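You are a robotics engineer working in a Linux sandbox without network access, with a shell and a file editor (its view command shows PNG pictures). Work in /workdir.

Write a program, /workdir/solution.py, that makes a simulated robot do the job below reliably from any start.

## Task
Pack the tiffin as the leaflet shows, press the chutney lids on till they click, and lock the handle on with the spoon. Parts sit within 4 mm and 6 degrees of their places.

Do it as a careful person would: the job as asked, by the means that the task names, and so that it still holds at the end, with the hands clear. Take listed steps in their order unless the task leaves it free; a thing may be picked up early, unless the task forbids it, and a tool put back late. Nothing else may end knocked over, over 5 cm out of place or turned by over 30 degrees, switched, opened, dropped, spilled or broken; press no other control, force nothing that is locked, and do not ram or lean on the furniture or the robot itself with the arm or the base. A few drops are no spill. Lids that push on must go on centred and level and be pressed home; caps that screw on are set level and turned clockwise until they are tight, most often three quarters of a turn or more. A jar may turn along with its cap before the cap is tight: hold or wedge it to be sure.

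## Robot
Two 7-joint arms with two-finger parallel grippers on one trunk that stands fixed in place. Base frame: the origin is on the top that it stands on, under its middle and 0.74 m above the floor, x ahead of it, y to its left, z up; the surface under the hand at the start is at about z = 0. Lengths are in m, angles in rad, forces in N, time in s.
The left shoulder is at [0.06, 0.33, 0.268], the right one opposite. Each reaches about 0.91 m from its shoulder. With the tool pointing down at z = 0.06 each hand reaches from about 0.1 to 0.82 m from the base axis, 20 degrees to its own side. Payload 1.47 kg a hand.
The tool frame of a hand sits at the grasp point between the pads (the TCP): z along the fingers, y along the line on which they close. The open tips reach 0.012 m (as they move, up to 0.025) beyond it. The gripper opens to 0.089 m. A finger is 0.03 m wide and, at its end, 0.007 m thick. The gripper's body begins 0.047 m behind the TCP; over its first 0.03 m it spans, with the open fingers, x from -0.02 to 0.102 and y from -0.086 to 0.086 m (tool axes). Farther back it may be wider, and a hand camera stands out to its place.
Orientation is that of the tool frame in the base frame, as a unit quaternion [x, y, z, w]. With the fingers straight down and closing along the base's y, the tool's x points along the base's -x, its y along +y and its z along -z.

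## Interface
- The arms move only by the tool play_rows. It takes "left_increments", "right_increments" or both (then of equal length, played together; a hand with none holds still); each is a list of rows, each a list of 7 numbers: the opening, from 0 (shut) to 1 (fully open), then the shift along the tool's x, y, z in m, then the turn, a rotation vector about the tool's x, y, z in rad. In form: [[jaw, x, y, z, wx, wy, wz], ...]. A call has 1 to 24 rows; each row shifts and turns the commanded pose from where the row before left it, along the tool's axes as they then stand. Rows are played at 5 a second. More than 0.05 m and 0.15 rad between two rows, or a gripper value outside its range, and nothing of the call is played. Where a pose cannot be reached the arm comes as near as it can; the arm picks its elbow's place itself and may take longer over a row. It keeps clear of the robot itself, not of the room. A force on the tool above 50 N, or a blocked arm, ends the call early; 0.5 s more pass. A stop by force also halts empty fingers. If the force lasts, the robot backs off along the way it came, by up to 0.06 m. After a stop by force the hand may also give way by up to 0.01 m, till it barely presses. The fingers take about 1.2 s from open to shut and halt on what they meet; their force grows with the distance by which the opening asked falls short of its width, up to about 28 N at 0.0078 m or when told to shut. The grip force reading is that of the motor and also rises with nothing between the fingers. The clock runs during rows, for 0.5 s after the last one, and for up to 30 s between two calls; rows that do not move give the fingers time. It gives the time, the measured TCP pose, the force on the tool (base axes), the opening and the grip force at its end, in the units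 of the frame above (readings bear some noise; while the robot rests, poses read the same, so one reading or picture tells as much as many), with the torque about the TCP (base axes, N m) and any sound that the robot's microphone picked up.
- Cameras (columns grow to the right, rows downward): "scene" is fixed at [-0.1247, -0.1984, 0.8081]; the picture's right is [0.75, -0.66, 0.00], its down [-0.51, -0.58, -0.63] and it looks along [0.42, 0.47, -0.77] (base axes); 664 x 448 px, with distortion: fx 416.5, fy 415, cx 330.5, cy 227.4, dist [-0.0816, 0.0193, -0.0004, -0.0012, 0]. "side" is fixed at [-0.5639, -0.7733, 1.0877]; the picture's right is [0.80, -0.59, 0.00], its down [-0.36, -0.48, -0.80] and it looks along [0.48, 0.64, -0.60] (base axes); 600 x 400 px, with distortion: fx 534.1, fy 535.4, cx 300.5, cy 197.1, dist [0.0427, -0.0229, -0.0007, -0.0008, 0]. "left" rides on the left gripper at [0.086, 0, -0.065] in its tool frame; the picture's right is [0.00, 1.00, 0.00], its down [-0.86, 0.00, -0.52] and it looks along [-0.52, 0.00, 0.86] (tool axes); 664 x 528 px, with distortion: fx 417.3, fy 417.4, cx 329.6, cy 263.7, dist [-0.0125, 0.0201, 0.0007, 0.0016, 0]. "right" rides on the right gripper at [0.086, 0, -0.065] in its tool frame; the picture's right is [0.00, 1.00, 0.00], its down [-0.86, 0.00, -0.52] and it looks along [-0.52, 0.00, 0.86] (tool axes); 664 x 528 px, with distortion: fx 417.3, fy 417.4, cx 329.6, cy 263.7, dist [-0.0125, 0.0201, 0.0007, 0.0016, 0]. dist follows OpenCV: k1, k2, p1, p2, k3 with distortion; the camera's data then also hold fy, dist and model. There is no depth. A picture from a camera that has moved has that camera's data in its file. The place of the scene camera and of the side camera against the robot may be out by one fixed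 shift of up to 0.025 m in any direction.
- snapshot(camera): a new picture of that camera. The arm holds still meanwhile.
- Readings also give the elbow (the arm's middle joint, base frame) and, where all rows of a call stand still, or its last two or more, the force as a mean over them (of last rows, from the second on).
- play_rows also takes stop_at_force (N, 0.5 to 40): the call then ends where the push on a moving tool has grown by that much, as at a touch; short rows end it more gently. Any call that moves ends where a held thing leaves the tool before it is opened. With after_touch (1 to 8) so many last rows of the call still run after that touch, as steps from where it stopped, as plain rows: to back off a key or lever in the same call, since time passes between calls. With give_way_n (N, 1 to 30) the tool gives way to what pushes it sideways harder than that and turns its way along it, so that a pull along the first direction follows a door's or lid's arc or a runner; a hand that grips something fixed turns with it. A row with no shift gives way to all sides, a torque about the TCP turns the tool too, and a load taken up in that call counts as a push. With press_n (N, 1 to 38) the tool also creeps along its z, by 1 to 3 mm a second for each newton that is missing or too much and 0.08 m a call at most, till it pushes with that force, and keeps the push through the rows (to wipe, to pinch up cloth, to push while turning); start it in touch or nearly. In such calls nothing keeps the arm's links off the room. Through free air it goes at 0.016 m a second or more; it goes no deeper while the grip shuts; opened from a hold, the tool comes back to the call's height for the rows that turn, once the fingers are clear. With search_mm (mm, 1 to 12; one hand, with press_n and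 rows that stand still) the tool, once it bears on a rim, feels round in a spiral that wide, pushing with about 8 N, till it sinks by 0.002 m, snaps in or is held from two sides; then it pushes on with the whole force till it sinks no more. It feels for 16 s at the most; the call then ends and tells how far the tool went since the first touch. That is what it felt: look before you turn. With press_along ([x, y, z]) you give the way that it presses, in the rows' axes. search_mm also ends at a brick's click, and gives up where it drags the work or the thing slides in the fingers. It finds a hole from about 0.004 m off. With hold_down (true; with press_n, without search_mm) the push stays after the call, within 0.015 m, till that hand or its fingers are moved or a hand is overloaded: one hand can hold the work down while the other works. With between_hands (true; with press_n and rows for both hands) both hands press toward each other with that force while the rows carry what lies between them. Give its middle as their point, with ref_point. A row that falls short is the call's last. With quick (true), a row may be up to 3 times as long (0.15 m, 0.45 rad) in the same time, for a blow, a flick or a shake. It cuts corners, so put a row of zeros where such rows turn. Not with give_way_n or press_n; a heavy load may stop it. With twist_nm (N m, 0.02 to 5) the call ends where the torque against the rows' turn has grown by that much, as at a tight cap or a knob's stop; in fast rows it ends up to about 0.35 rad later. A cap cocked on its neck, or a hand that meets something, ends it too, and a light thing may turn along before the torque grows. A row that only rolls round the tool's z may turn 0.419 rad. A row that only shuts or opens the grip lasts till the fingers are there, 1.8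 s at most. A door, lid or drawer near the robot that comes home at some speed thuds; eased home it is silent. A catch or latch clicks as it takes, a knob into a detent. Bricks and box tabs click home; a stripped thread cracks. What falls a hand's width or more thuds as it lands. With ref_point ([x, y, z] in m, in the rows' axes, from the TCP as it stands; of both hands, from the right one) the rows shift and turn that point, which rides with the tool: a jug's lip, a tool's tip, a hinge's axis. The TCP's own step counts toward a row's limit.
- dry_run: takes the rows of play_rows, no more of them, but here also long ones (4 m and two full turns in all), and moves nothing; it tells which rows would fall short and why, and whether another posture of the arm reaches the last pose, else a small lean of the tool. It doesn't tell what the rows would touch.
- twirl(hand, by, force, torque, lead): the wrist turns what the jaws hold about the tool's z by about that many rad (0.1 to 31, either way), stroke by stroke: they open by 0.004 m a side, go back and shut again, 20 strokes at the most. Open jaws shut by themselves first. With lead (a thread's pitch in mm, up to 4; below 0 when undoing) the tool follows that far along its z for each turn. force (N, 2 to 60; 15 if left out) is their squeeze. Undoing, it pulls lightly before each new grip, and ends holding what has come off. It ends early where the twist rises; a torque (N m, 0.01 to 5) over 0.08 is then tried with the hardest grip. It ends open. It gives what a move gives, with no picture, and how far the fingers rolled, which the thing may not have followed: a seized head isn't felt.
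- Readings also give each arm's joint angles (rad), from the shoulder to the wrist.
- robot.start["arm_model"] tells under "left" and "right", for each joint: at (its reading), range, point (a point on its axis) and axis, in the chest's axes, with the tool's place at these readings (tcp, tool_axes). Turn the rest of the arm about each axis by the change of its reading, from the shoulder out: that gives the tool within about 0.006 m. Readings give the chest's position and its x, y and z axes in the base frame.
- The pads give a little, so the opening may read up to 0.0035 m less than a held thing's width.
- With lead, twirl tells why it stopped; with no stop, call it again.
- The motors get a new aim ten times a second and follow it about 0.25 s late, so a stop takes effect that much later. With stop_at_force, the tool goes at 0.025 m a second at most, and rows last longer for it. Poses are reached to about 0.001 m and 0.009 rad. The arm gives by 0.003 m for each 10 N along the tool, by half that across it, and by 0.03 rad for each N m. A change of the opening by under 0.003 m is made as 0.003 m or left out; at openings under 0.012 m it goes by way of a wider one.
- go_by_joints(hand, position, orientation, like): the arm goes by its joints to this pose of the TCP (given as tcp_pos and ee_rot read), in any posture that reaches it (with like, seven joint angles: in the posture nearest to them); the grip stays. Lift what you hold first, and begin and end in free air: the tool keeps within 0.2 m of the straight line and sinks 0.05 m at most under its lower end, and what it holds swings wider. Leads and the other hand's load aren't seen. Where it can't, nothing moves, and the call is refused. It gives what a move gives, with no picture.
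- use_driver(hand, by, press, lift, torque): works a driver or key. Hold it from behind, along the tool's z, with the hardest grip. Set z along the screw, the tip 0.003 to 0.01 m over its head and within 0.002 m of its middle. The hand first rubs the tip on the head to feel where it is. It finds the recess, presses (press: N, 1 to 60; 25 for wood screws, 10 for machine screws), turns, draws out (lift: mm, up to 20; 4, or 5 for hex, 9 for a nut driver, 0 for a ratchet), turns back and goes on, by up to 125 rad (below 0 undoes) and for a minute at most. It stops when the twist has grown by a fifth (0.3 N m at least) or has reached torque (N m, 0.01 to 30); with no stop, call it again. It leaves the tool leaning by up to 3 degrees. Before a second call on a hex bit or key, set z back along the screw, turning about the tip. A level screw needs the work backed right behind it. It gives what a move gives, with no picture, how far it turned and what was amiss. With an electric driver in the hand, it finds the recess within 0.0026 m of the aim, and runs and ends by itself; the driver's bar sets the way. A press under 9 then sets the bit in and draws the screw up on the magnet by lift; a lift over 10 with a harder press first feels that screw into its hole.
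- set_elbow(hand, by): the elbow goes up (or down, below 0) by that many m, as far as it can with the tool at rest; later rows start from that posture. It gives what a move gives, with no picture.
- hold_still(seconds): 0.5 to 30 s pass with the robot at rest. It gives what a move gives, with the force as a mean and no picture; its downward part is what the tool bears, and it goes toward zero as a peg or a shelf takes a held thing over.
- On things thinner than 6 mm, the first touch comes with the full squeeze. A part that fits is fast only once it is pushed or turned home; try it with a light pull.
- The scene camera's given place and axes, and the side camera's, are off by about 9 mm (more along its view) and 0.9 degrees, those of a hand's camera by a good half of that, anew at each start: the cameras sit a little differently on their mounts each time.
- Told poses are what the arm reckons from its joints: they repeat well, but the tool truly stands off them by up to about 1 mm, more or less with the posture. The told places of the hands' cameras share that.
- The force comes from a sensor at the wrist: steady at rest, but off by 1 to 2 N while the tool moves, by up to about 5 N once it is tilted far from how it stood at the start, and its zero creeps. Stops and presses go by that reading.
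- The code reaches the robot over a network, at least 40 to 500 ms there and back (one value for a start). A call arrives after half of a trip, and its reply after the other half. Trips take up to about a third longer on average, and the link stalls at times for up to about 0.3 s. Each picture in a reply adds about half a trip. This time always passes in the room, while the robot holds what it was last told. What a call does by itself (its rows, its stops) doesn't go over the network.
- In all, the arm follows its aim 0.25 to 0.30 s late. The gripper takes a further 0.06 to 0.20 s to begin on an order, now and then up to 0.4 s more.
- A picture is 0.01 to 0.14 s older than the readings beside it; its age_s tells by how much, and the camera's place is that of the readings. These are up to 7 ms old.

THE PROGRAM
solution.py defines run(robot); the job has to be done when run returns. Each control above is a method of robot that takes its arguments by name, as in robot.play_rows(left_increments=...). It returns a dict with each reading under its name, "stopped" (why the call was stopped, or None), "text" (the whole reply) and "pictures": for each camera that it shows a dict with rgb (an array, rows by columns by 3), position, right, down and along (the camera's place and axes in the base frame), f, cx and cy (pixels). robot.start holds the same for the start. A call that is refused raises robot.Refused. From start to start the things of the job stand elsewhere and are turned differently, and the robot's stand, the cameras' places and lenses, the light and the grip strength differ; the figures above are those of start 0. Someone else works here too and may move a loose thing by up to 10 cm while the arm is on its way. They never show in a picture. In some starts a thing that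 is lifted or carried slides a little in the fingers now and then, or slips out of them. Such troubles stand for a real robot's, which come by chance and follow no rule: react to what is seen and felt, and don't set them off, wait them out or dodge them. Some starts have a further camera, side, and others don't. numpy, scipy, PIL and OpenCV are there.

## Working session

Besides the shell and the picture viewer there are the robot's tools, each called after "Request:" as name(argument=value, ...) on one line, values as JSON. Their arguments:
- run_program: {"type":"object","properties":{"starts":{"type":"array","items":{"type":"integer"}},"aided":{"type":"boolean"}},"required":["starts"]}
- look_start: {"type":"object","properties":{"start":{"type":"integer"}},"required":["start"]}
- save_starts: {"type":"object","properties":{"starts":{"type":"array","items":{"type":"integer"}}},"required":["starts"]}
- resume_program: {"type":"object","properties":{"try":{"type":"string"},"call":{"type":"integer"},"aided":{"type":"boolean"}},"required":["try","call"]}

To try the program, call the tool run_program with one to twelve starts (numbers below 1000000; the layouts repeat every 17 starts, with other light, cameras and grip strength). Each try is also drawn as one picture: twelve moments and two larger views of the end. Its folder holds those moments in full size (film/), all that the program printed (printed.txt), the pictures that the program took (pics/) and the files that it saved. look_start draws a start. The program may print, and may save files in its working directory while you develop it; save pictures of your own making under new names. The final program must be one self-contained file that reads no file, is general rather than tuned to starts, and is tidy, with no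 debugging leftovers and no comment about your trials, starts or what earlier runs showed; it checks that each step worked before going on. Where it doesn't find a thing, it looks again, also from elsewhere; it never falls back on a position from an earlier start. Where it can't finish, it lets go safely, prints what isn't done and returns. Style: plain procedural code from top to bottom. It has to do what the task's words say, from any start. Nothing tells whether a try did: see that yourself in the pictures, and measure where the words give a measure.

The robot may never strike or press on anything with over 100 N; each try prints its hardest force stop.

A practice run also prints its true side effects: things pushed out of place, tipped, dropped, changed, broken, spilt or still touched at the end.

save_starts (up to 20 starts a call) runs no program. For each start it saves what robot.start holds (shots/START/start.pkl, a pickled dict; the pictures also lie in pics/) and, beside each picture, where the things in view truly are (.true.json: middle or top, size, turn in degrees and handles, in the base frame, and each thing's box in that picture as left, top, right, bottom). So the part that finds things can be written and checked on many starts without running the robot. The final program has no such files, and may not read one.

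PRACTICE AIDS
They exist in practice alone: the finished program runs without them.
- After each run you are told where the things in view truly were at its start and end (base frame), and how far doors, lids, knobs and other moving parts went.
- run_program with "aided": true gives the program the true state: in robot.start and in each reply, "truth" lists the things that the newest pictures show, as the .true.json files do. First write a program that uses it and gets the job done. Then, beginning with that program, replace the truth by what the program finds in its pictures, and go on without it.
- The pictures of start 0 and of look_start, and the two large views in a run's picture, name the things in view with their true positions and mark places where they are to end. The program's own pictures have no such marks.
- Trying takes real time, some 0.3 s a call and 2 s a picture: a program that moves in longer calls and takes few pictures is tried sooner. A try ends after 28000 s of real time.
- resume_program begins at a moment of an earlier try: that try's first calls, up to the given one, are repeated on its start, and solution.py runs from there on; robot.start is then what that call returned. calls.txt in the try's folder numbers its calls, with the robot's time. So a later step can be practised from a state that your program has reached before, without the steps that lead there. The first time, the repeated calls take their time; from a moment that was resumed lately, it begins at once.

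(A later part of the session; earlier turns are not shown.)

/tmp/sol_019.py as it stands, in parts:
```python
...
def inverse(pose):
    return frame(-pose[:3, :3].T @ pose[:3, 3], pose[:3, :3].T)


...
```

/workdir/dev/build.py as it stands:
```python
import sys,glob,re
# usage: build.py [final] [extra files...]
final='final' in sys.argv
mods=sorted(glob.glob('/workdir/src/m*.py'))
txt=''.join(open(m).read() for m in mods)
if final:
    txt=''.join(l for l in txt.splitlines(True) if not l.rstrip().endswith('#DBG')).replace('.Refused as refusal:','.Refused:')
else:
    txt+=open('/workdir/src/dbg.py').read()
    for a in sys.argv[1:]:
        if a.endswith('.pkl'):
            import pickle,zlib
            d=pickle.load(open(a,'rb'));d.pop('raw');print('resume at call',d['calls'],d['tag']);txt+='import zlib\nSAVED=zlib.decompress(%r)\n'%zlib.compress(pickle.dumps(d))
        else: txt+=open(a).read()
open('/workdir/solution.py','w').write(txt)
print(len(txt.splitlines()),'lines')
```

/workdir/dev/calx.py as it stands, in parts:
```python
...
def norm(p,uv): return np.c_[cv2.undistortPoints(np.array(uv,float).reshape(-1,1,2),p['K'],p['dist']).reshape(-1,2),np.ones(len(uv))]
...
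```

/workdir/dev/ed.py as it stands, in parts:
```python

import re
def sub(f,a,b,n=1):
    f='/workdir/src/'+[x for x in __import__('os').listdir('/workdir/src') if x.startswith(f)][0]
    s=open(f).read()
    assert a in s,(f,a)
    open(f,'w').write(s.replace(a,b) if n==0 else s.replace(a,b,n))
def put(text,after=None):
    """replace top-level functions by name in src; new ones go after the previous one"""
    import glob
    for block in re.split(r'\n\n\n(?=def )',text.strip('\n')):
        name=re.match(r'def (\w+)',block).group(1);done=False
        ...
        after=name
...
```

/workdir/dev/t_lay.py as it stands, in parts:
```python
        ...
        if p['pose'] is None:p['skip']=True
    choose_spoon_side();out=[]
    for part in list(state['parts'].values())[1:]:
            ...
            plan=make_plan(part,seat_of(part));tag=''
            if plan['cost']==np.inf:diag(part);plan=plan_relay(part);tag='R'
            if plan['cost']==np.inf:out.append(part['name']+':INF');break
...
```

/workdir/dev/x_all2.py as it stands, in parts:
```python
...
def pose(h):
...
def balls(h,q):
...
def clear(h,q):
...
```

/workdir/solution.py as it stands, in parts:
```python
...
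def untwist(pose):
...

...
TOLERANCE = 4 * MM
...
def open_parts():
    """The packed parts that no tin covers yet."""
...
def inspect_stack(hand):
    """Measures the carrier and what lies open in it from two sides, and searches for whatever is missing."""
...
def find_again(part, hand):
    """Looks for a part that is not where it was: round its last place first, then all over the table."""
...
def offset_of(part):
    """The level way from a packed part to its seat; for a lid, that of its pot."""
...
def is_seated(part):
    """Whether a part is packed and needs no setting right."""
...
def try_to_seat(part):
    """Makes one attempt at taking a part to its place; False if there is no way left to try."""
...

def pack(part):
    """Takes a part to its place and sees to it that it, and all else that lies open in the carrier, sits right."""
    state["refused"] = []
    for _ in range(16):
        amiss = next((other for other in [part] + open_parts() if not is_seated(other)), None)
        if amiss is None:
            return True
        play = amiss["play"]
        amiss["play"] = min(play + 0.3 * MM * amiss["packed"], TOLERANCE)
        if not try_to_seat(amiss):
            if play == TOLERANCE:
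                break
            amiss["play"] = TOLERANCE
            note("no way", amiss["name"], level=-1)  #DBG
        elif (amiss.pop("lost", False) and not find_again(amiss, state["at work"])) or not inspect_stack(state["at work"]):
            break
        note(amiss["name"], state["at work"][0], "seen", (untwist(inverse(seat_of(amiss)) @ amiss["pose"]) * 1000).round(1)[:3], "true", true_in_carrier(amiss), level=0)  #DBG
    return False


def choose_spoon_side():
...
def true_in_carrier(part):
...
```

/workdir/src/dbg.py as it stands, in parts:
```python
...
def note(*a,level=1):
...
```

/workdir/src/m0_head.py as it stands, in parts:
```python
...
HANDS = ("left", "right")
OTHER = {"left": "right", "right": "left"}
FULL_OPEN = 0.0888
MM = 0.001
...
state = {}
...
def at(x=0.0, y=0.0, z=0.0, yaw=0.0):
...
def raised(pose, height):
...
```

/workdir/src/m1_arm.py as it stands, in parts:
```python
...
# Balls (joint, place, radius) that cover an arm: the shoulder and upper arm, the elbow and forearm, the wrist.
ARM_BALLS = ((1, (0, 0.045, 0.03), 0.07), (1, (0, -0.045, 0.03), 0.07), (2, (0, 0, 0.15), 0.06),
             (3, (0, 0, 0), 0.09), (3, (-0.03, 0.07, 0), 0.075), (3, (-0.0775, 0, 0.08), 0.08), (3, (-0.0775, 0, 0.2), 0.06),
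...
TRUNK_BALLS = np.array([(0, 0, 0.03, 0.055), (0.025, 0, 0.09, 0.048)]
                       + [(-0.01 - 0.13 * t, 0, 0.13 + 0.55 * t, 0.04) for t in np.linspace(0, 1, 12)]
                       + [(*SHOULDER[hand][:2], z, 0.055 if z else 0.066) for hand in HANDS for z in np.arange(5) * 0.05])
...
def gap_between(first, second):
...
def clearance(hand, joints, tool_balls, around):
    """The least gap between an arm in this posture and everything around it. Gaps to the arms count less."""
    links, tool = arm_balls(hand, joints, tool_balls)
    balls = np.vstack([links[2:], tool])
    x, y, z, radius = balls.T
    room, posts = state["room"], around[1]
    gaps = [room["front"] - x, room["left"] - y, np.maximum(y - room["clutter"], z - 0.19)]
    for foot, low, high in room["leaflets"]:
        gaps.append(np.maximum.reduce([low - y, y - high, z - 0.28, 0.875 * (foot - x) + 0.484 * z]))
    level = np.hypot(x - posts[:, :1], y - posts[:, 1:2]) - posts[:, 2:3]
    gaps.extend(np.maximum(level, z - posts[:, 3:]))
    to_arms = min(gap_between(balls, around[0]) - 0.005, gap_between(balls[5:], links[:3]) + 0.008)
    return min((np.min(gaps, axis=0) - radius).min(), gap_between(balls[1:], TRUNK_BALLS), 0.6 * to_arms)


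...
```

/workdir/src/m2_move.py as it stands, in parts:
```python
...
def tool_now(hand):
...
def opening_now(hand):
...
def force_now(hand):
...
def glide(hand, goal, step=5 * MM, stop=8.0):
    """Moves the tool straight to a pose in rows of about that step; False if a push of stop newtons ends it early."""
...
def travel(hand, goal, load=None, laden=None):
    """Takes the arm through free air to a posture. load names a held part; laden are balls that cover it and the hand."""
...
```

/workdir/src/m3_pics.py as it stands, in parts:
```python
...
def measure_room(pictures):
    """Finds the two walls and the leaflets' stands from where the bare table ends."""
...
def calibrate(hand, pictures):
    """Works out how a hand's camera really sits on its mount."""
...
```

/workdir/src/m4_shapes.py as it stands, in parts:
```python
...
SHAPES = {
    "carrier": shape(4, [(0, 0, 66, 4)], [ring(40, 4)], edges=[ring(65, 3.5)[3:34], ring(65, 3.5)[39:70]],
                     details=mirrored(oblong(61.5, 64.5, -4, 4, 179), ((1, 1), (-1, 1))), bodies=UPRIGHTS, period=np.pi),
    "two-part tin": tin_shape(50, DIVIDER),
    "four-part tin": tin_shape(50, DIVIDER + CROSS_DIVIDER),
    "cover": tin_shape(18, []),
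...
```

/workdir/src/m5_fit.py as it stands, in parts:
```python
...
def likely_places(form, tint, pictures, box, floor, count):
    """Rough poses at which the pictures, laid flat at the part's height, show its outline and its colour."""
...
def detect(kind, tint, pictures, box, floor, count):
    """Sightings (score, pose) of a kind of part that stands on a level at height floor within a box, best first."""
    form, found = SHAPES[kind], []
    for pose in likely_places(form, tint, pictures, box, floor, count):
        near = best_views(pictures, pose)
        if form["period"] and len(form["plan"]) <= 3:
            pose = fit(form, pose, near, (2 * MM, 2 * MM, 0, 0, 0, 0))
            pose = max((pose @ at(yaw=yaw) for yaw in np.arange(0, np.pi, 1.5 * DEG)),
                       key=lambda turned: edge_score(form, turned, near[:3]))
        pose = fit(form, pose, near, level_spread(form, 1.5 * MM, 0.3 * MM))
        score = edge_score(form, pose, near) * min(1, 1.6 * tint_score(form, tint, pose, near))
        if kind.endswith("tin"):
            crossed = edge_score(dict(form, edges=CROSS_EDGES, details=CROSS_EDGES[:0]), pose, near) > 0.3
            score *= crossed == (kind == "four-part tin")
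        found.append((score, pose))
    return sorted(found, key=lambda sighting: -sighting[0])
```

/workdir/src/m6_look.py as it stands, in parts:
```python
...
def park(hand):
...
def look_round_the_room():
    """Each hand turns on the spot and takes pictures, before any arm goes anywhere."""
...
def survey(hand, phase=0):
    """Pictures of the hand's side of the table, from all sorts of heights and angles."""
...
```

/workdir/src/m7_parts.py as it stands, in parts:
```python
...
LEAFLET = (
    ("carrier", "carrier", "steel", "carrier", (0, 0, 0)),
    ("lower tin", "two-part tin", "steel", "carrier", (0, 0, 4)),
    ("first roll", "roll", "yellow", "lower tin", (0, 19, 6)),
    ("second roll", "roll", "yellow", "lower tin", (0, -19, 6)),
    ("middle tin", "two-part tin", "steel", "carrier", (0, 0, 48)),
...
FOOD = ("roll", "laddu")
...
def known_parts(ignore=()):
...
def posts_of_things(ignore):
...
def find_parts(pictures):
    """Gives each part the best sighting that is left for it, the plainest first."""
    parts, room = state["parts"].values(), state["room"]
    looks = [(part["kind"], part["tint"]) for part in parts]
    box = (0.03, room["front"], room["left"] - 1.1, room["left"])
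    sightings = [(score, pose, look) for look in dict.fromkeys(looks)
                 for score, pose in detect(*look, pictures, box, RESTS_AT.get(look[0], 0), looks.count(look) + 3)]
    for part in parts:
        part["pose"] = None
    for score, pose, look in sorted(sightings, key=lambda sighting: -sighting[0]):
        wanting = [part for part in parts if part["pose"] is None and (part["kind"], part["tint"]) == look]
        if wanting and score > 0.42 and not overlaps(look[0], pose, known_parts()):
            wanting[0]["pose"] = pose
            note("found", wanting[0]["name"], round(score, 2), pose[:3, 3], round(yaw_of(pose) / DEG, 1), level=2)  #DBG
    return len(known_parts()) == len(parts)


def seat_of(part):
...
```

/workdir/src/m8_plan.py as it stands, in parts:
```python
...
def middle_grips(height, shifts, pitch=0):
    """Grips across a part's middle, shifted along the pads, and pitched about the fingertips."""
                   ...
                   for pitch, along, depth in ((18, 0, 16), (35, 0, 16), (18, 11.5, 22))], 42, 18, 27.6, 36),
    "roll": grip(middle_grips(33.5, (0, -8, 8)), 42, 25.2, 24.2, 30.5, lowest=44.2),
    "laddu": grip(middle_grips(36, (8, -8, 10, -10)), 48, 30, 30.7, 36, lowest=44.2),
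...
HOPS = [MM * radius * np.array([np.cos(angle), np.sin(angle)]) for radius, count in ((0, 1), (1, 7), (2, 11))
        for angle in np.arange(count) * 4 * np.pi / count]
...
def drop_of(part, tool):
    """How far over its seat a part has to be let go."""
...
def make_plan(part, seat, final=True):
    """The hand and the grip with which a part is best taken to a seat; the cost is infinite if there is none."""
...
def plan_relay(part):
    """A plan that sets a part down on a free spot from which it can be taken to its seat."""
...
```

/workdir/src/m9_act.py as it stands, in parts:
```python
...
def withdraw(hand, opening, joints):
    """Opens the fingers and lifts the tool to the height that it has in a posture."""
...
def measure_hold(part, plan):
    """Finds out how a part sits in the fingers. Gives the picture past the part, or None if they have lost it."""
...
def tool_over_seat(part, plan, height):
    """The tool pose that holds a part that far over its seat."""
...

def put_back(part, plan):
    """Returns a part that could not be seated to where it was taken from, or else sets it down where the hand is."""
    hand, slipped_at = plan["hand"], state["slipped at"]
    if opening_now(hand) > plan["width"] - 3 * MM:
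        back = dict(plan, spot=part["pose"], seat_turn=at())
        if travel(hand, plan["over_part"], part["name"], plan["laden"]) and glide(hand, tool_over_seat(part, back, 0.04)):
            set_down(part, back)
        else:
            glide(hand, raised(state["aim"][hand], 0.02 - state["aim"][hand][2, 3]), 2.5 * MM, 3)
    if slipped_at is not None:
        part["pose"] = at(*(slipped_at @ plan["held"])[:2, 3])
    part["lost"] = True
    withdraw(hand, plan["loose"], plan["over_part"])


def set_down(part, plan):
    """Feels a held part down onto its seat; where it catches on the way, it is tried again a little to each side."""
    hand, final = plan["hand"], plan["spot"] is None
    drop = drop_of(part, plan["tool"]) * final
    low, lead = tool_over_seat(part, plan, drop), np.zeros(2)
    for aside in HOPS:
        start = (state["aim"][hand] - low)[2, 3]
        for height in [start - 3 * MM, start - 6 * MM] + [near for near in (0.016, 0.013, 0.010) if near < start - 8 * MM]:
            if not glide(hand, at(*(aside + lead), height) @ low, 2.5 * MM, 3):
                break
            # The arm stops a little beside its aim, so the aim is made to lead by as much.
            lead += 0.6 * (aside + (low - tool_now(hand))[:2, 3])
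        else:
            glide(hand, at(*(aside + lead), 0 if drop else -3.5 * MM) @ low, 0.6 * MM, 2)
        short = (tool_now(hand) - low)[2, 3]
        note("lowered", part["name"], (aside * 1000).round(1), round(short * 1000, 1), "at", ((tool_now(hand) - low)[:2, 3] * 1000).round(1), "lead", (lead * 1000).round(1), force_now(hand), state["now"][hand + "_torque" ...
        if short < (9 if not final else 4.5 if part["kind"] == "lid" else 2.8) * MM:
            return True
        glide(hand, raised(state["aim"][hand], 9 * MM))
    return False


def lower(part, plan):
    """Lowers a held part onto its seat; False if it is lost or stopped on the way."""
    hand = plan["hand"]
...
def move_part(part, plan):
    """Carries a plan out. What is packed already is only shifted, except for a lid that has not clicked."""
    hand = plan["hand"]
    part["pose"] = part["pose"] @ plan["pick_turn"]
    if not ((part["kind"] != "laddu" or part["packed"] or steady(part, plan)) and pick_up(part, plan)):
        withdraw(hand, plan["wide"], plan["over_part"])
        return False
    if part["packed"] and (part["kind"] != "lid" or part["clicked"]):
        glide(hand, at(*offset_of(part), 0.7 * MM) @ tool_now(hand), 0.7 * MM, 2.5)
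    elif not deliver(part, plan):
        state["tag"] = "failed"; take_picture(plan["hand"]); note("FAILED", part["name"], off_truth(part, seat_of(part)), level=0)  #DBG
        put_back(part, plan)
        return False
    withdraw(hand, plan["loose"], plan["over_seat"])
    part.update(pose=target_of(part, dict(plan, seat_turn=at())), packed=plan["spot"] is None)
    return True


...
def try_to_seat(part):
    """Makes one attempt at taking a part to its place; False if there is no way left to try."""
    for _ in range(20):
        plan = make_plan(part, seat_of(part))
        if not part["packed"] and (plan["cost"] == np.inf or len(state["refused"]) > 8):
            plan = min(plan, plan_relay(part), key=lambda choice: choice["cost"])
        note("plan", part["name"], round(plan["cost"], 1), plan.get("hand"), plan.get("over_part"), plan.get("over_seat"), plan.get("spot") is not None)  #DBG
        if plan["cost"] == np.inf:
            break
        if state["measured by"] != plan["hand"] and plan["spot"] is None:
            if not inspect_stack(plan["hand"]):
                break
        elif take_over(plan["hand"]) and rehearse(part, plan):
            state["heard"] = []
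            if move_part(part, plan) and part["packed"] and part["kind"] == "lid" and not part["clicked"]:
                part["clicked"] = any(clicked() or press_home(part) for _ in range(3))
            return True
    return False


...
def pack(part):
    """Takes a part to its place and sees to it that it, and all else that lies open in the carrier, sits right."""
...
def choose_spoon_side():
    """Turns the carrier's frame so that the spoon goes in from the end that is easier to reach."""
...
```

```bash
cd /workdir && cat > /tmp/e2.py <<'E'
exec(open('dev/ed.py').read())
sub('m1','(1, (0, 0.045, 0.03), 0.07), (1, (0, -0.045, 0.03), 0.07)','(1, (0, 0.04, 0.015), 0.085), (1, (0, -0.04, 0.015), 0.085)')
sub('m8','middle_grips(33.5, (0, -8, 8))','middle_grips(33.5, (0, 8, -4, -8, 16))')
sub('m5','''    for pose in likely_places(form, tint, pictures, box, floor, count):
''','''    for pose in likely_places(form, tint, pictures, box, floor, count):
        if gap_between(np.array([(*pose[:3, 3], 0)]), TRUNK_BALLS) < 0:
            continue
''')
sub('m7','''    for part in parts:
        part["pose"] = None
''','')
sub('m7','"""Gives each part the best sighting that is left for it, the plainest first."""','"""Gives each missing part the best sighting that is left for it, the plainest first; True once none is missing."""')
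put('''
def put_back(part, plan):
    """Returns a part that could not be seated to where it was taken from, or else sets it down where the hand is."""
    hand, slipped_at = plan["hand"], state["slipped at"]
    if opening_now(hand) > plan["width"] - 3.3 * MM:
        low = raised(part["pose"], 0.01 if part["kind"] in FOOD else -3 * MM) @ inverse(plan["held"])
        if not (travel(hand, plan["over_part"], part["name"], plan["laden"]) and glide(hand, raised(low, 0.04), stop=4)):
            low = raised(state["aim"][hand], (low - state["aim"][hand])[2, 3])
        glide(hand, low, MM, 2)
    if slipped_at is not None:
        part["pose"] = at(*(slipped_at @ plan["held"])[:2, 3])
    part["lost"] = True
    withdraw(hand, plan["loose"], plan["over_part"])


def set_down(part, plan):
    """Feels a held part down onto its seat; where it catches on the way, it is tried again a little to each side."""
    hand, final, steel = plan["hand"], plan["spot"] is None, part["tint"] == "steel"
    drop, lead = drop_of(part, plan["tool"]) * final, np.zeros(2)
    for aside in HOPS:
        low = tool_over_seat(part, plan, drop)
        start = (state["aim"][hand] - low)[2, 3]
        stages = [start - 3 * MM, *np.arange(start - 6 * MM, 0.02, -0.019 if steel else -0.2), 0.016, 0.013, 0.010]
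        for height in [height for height in stages if height <= stages[0]]:
            if not glide(hand, at(*(aside + lead), height) @ low, (0.8 if steel else 2) * MM, 2.2):
                break
            # The arm stops a little beside its aim, so the aim is made to lead by as much.
            lead += 0.6 * (aside + (low - tool_now(hand))[:2, 3])
        else:
            glide(hand, at(*(aside + lead), 0 if drop else -3.5 * MM) @ low, 0.6 * MM, 2)
        short = (tool_now(hand) - low)[2, 3]
        note("lowered", part["name"], (aside * 1000).round(1), round(short * 1000, 1), "at", ((tool_now(hand) - low)[:2, 3] * 1000).round(1), "lead", (lead * 1000).round(1), force_now(hand), state["now"][hand + "_torque"])  #DBG
        if short < (9 if not final else 4.5 if part["kind"] == "lid" else 2.8) * MM:
            return True
        glide(hand, raised(state["aim"][hand], 0.011), 2 * MM)
        if steel and measure_hold(part, plan) is None:
            break
    return False
''')
sub('m9','''        put_back(part, plan)
''','''        put_back(part, plan)
        part["misses"] += 1
''')
put('''
def choose_plan(part):
    """A plan for a part or, failing that, for one just like it; else one that first sets it down somewhere better."""
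    plan = make_plan(part, seat_of(part))
    if part["packed"]:
        return plan
    for twin in known_parts((part["name"],)):
        if plan["cost"] == np.inf and not twin["packed"] and (twin["kind"], twin["tint"]) == (part["kind"], part["tint"]):
            part["pose"], twin["pose"] = twin["pose"], part["pose"]
            plan = make_plan(part, seat_of(part))
    if plan["cost"] == np.inf or len(state["refused"]) > 8:
        return min(plan, plan_relay(part), key=lambda choice: choice["cost"])
    return plan
''',after='plan_relay')
sub('m9','''        plan = make_plan(part, seat_of(part))
        if not part["packed"] and (plan["cost"] == np.inf or len(state["refused"]) > 8):
            plan = min(plan, plan_relay(part), key=lambda choice: choice["cost"])
''','''        plan = choose_plan(part)
''')
sub('m9','''packed=plan["spot"] is None)
''','''packed=plan["spot"] is None)
    state["refused"] = state["refused"][-4:]
''')
E
python3 /tmp/e2.py && nproc && (for g in "0 1 2" "3 4 5" "6 7 8" "9 10 11" "12 13 14" "15 16"; do OMP_NUM_THREADS=1 timeout 560 python3 dev/t_lay.py $g > /tmp/lay_${g// /_}.txt 2>&1 & done; wait; cat /tmp/lay_*.txt | cut -c1-260)
```

```text
2
      red lid [0.63 0.04] l0 front#26@0:-2>ik | l1 ik>own#0@0:-18 | l2 ik>own#0@0:-18 | l3 ik>own#0@0:-7 | l4 ik>own#0@0:-7 | r0 front#26@0:-2>ik | r1 ik>ik | r2 ik>ik | r3 ik>ik | r4 ik>ik
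0 48 s l:1.2/1 l2:6.7/4 l1:5.4/3 l:0.8/1 l4:3.1/1 l:2.5/1 Rl:4.5/4 l3:3.3/2 l:1.7/4 l:0.7/1 l:3.0/2 l:2.4/2 l:4.5/2 l:3.1/1 l:1.3/1 l:0.8/1 l:0.5/3
1 21 s l:1.4/1 r:3.7/2 l1:6.4/3 l:0.9/1 l:2.1/4 l:5.9/1 l:1.6/5 ? l:0.7/1 l:2.5/2 l1:4.3/1 l:3.3/1 l:4.5/1 l:1.3/1 l:0.8/1 l:1.4/1
2 15 s l4:2.5/1 r:3.1/2 r:3.6/1 l:1.3/1 r:2.2/2 r:1.8/3 r:1.6/2 ? l:1.1/1 l:2.3/1 l:2.2/1 l:3.2/1 l:3.0/1 l:1.2/1 l:0.7/1 l:2.0/4
12 22 s l4:2.5/1 l:2.6/2 l:3.7/2 l:0.8/1 l:1.1/1 l:1.5/2 r:1.7/1 ? l:0.9/1 l:2.1/2 l:2.6/1 l:3.0/1 l:3.4/1 l:1.2/1 l:0.7/1 r:1.3/2
13 26 s l:1.7/1 l:2.9/1 r:4.0/2 l:1.3/1 l:1.7/1 r:3.4/3 r:1.4/1 ? l:1.0/1 l:2.2/1 l:2.3/1 l:3.0/1 l:3.2/1 l:1.3/1 l:0.7/1 l:0.9/6
      spoon [ 0.5  -0.21] l0 ik>ik | l1 ik>left#2@0:-156 | l2 ik>left#2@0:-156 | l3 ik>ik | l4 ik>own#0@0:0 | r0 ok0.4>other#0@0:-18 | r1 ok1.0>ik | r2 ok1.5>ik | r3 ok0.4>ik | r4 ok0.4>ik
14 26 s r:1.2/1 r:3.0/2 r:3.8/1 l:1.6/1 r:1.4/1 r:1.0/1 r:1.4/1 ? r:1.3/1 l:3.3/3 l:3.0/3 r:3.5/2 r:3.1/1 r:1.3/1 r:0.7/1 spoon:INF
15 25 s l:1.8/1 r:3.8/3 r:5.5/1 l:1.3/1 l:4.4/3 l3:3.2/2 l:1.9/1 ? l:0.8/1 l:2.5/2 l4:4.9/2 l:3.4/1 l:3.9/1 l:1.3/1 l:0.8/1 l:0.8/1
16 24 s l:1.3/1 l:2.9/2 l:4.2/2 l:1.4/1 l:1.7/1 r:2.1/1 r:1.3/1 ? l:1.6/1 l:2.5/1 l:3.8/3 r:3.4/1 r:3.5/2 r:1.3/1 r:0.7/1 r:1.4/2
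3 27 s r:0.9/1 r:2.6/2 r:3.7/2 l3:3.7/2 l:3.1/6 l:1.1/1 r:2.7/7 ? l:1.1/1 l:2.3/1 r:3.5/1 r:3.0/1 r:3.3/2 r:1.1/1 r:0.6/1 r:0.7/1
4 27 s l:1.1/1 r:3.2/2 r:4.0/1 l2:3.2/1 r:1.7/2 r:1.2/1 r:1.4/2 ? l:1.2/1 l:2.7/1 l:2.6/1 r:3.6/1 r:3.3/1 r:1.4/1 r:0.7/1 r:0.6/1
      second laddu [ 0.16 -0.23] l0 other#0@1:5>ok1.1 | l1 ik>ok1.1 | l2 ik>ok1.1 | l3 ik>ok1.1 | l4 ik>ok1.1 | r0 ik>ok1.1 | r1 own#0@1:-7>trunk#0@1:-1 | r2 own#0@1:-2>trunk#0@1:-1 | r3 own#0@1:-2>ok1.1 | r4 own#0@1:-2>ok1.1
5 73 s r:1.7/1 r:2.7/2 r:3.8/2 l:1.6/1 r:1.6/1 r:1.2/1 r:1.8/1 ? l:1.1/1 l:2.2/2 second laddu:INF l:3.1/1 l:3.3/1 l:1.2/1 l:0.6/1 r:1.0/1
6 25 s l:1.0/1 l:2.7/2 l:3.7/2 l3:2.6/1 l:1.1/1 l:1.7/1 r:1.5/1 ? l:1.1/1 l:2.4/2 l:2.7/1 l:3.0/1 r:3.3/2 r:1.4/1 r:0.6/1 r:1.0/1
      first laddu [ 0.21 -0.29] l0 other#0@1:-0>ok1.0 | l1 ik>ok1.0 | l2 ik>ok1.0 | l3 ik>ok1.0 | l4 ik>ok1.0 | r0 ik>ok1.0 | r1 own#0@1:2>ok1.1 | r2 own#0@1:2>ok1.1 | r3 own#0@1:2>ok1.0 | r4 own#0@1:2>ik
      second laddu [ 0.21 -0.35] l0 other#0@1:-11>ok1.1 | l1 ik>ok1.0 | l2 ik>ik | l3 ik>ok1.0 | l4 ik>ok1.0 | r0 ik>ok1.0 | r1 own#0@1:-1>ok1.2 | r2 own#0@1:-1>ok1.2 | r3 own#0@1:-1>ok1.1 | r4 own#0@1:-1>ik
7 115 s r:1.0/1 r:3.0/2 l:4.2/2 l:0.9/1 l:1.1/1 l:1.1/1 l:1.5/6 ? l:0.9/1 first laddu:INF second laddu:INF l:3.2/1 l:4.6/2 l:1.3/1 l:0.7/1 r:1.3/2
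8 6 s r:1.2/1 r:2.6/2 r:3.5/1 l:1.0/1 l:1.3/1 l:1.2/1 r:1.6/2 ? l:1.1/1 l:2.2/1 l:2.2/1 l:3.0/1 l:2.9/1 l:1.2/1 l:0.6/1 r:1.7/1
9 27 s r:1.2/1 r:2.7/2 r:3.6/1 l1:3.1/3 l:1.3/1 l:1.1/1 r:1.6/2 ? l:0.9/1 l:2.3/1 l:2.7/1 l:3.0/1 l:3.2/1 l:1.1/1 l:0.6/1 r:1.0/2
10 27 s l3:3.4/3 l2:5.0/2 l1:5.8/2 l:1.8/1 l:3.0/1 l3:3.4/1 l:2.2/1 ? l:0.9/1 l:2.6/2 l1:4.7/1 l:4.5/1 l:3.6/1 l:1.4/1 l:0.8/1 l:1.1/1
11 21 s r:1.3/1 r:2.6/2 r:3.6/2 l:1.3/1 r:2.2/1 r:2.6/2 l:2.0/2 ? l:0.6/1 l:2.3/2 l:2.4/1 l:3.0/1 l:3.0/1 l:1.2/1 l:0.7/1 r:1.1/1
```

```bash
cd /workdir && cat > /tmp/e3.py <<'E'
exec(open('dev/ed.py').read())
sub('m1','(1, (0, 0.04, 0.015), 0.085), (1, (0, -0.04, 0.015), 0.085)','(1, (0, 0.045, 0.03), 0.07), (1, (0, -0.045, 0.03), 0.07)')
sub('m1','''    to_arms = min(gap_between(balls, around[0]) - 0.005, gap_between(balls[5:], links[:3]) + 0.008)
''','''    padded = np.c_[x, y, z, np.maximum(radius, 0.022)]
    to_arms = min(gap_between(padded, around[0]) - 0.005, gap_between(padded[5:], links[:3]) + 0.008)
''')
put('''
def find_everything():
    """Measures the room, the cameras' mounts and all the parts; False if one stays missing."""
    pictures, used = look_round_the_room(), 0
    for phase in range(4):
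        for hand in HANDS:
            pictures += survey(hand, phase)
            calibrate(hand, pictures)
        if find_parts(pictures[used:]):
            posts = posts_of_things(())
            state["room"].update(bare=measure_room(pictures)["bare"], clutter=(posts[:, 1] - posts[:, 2]).min() - 0.13)
            return True
        used = len(pictures)
    return False


def run(robot):
    state.clear()
    state.update({"robot": robot, "now": dict(robot.start), "refused": [], "at work": "right", "measured by": None,
                  "mount": dict.fromkeys(HANDS, np.zeros(6)), "balance": dict.fromkeys(HANDS, np.ones(3)),
                  "jaw": dict.fromkeys(HANDS, FULL_OPEN), "heard": [], "chance": np.random.default_rng(0)})
    state["aim"] = {hand: tool_now(hand) for hand in HANDS}
    state["parts"] = {name: {"name": name, "kind": kind, "tint": tint, "form": SHAPES[kind], "host": host,
                             "place": at(*np.multiply(place, MM)), "pose": None, "packed": kind == "carrier",
                             "clicked": False, "misses": 0, "play": 1.8 * MM}
                      for name, kind, tint, host, place in LEAFLET}
    waiting = list(state["parts"].values())[1:]
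    if find_everything():
        choose_spoon_side()
        while waiting and pack(waiting[0]):
            waiting.pop(0)
    else:
        print("Not found:", ", ".join(name for name, part in state["parts"].items() if part["pose"] is None))
    for hand in (state["at work"], OTHER[state["at work"]]):
        park(hand)
    print("Not done: " + ", ".join(part["name"] for part in waiting) if waiting else "The tiffin is packed and locked.")
''',after='choose_spoon_side')
E
python3 /tmp/e3.py && rm /tmp/lay_*; (for g in "0 2 3 4 14" "5 6 7 9 10 12"; do OMP_NUM_THREADS=1 timeout 560 python3 dev/t_lay.py $g > /tmp/lay_${g// /_}.txt 2>&1 & done; wait; cat /tmp/lay_*.txt | cut -c1-220); sed -n '/^def calibrate/,/^$/p' src/m3_pics.py | head -60
```

```text
      red lid [0.63 0.04] l0 front#26@0:-2>ik | l1 ik>own#0@0:-7 | l2 ik>own#0@0:-7 | l3 ik>ok2.6 | l4 ik>ok2.6 | r0 front#26@0:-2>ik | r1 ik>ik | r2 ik>ik | r3 ik>ik | r4 ik>ik
0 13 s l:1.0/1 l1:5.8/4 l1:5.3/2 l:0.8/1 l3:2.8/1 l:2.2/1 Rl:4.2/1 l3:3.0/4 l:1.6/1 l:0.7/1 l:2.5/2 l:2.3/2 l:3.5/2 l:3.0/1 l:1.2/1 l:0.7/1 l:0.5/3
2 8 s l4:2.5/1 r:3.1/2 r:3.6/1 l:1.1/1 r:2.1/2 r:1.7/2 r:1.5/2 ? l:1.0/1 l:2.2/1 l:2.1/1 l:3.0/1 l:2.9/1 l:1.2/1 l:0.7/1 l:2.0/2
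3 7 s r:0.9/1 r:2.6/2 r:3.6/2 l3:3.7/2 l:2.5/4 l:1.1/1 r:2.7/7 ? l:1.1/1 l:2.3/1 r:3.1/1 r:2.9/1 r:3.3/2 r:1.1/1 r:0.6/1 r:0.7/1
4 7 s l:1.0/1 r:3.2/2 r:3.9/1 l2:3.0/3 r:1.7/2 r:1.2/1 r:1.4/2 ? l:1.2/1 l:2.6/1 l:2.5/1 r:3.5/1 r:3.1/1 r:1.4/1 r:0.7/1 r:0.6/1
14 6 s r:1.2/1 r:2.8/1 r:4.0/2 l:1.5/1 r:1.3/1 r:1.1/1 r:1.2/1 ? r:1.3/1 l:2.9/1 l:3.0/2 r:3.3/1 r:3.1/2 r:1.3/1 r:0.7/1 r2:3.5/1
5 7 s r:1.5/1 r:2.7/2 r:3.7/2 l:1.3/1 r:1.5/1 r:1.1/1 r:1.8/1 ? l:1.1/1 l:2.2/2 l:2.8/1 l:3.0/1 l:3.1/1 l:1.1/1 l:0.6/1 r:1.0/1
6 6 s l:0.9/1 l:2.6/2 l:3.7/2 l:1.6/1 l:1.1/1 l:1.7/1 r:1.5/1 ? l:1.1/1 l:2.3/2 l:2.5/1 l:3.0/1 r:3.3/2 r:1.4/1 r:0.6/1 r:1.0/1
7 8 s r:1.0/1 r:2.8/2 l:4.1/2 l:0.9/1 l:1.1/1 l:1.1/1 l:1.5/6 ? l:0.9/1 l:4.1/1 r3:5.9/4 l:3.4/1 l:4.3/2 l:1.3/1 l:0.7/1 r:1.2/2
9 7 s r:1.2/1 r:2.6/2 r:3.6/1 l1:3.1/2 l:1.2/1 l:1.0/1 r:1.6/2 ? l:0.9/1 l:2.2/1 l:2.6/1 l:3.0/1 l:3.2/1 l:1.1/1 l:0.6/1 r:1.0/2
10 7 s l2:2.9/3 l1:4.8/2 l3:5.5/2 l:1.5/1 l:2.6/2 l3:3.0/1 l:1.8/1 ? l:0.8/1 l:2.4/2 l3:4.3/1 l:3.6/1 l:3.3/1 l:1.3/1 l:0.8/1 l:1.1/1
12 6 s l4:2.4/1 l:2.6/2 l:3.6/2 l:0.8/1 l:1.1/1 l:1.4/2 r:1.7/1 ? l:0.9/1 l:2.1/2 l:2.5/1 l:2.9/1 l:3.3/1 l:1.2/1 l:0.7/1 r:1.3/2
def calibrate(hand, pictures):
    """Works out how a hand's camera really sits on its mount."""
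    own = [picture for picture in pictures if picture["hand"] == hand]
    matches, mount = matched_rays(own), state["mount"][hand]
    for scale in (5, 1.5, 0.4) if matches else ():
        mount = least_squares(lambda six: np.r_[ray_misses(matches, six), six * 30], mount, loss="cauchy",
                              f_scale=scale, x_scale=MM, max_nfev=25).x
    note("mount", hand, (mount * 1000).round(2), len(own), len(matches), (abs(ray_misses(matches, mount)) < 0.5).sum(), np.median(abs(ray_misses(matches, mount))))  #DBG
    state["mount"][hand] = mount
    for picture in own:
        correct(picture)
```

```bash
cd /workdir && cat > /tmp/e4.py <<'E'
exec(open('dev/ed.py').read())
put('''
def pack(part):
    """Takes a part to its place and sees to it that it, and all else that lies open in the carrier, sits right."""
    state["refused"] = []
    for _ in range(16):
        amiss = next((other for other in [part] + open_parts() if not is_seated(other)), None)
        if amiss is None:
            return True
        amiss["play"] += 0.3 * MM * amiss["packed"]
        if try_to_seat(amiss):
            if (amiss.pop("lost", False) and not find_again(amiss, state["at work"])) or not inspect_stack(state["at work"]):
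                break
        elif amiss["packed"] and amiss["play"] < np.inf:
            amiss["play"] = np.inf
            note("no way", amiss["name"], level=-1)  #DBG
        else:
            break
        note(amiss["name"], state["at work"][0], "seen", (untwist(inverse(seat_of(amiss)) @ amiss["pose"]) * 1000).round(1)[:3], "true", true_in_carrier(amiss), level=0)  #DBG
    return False
''')
sub('m9','''    print("Not done: " + ", ".join(part["name"] for part in waiting) if waiting else "The tiffin is packed and locked.")''','''    waiting += [part for part in known_parts() if part["packed"] and np.linalg.norm(offset_of(part)) > TOLERANCE]
    print("Not in place: " + ", ".join(part["name"] for part in waiting) if waiting else "The tiffin is packed and locked.")''')
E
python3 /tmp/e4.py && python3 dev/build.py && python3 -m pyflakes solution.py 2>/dev/null | head
```

```text
1808 lines
```

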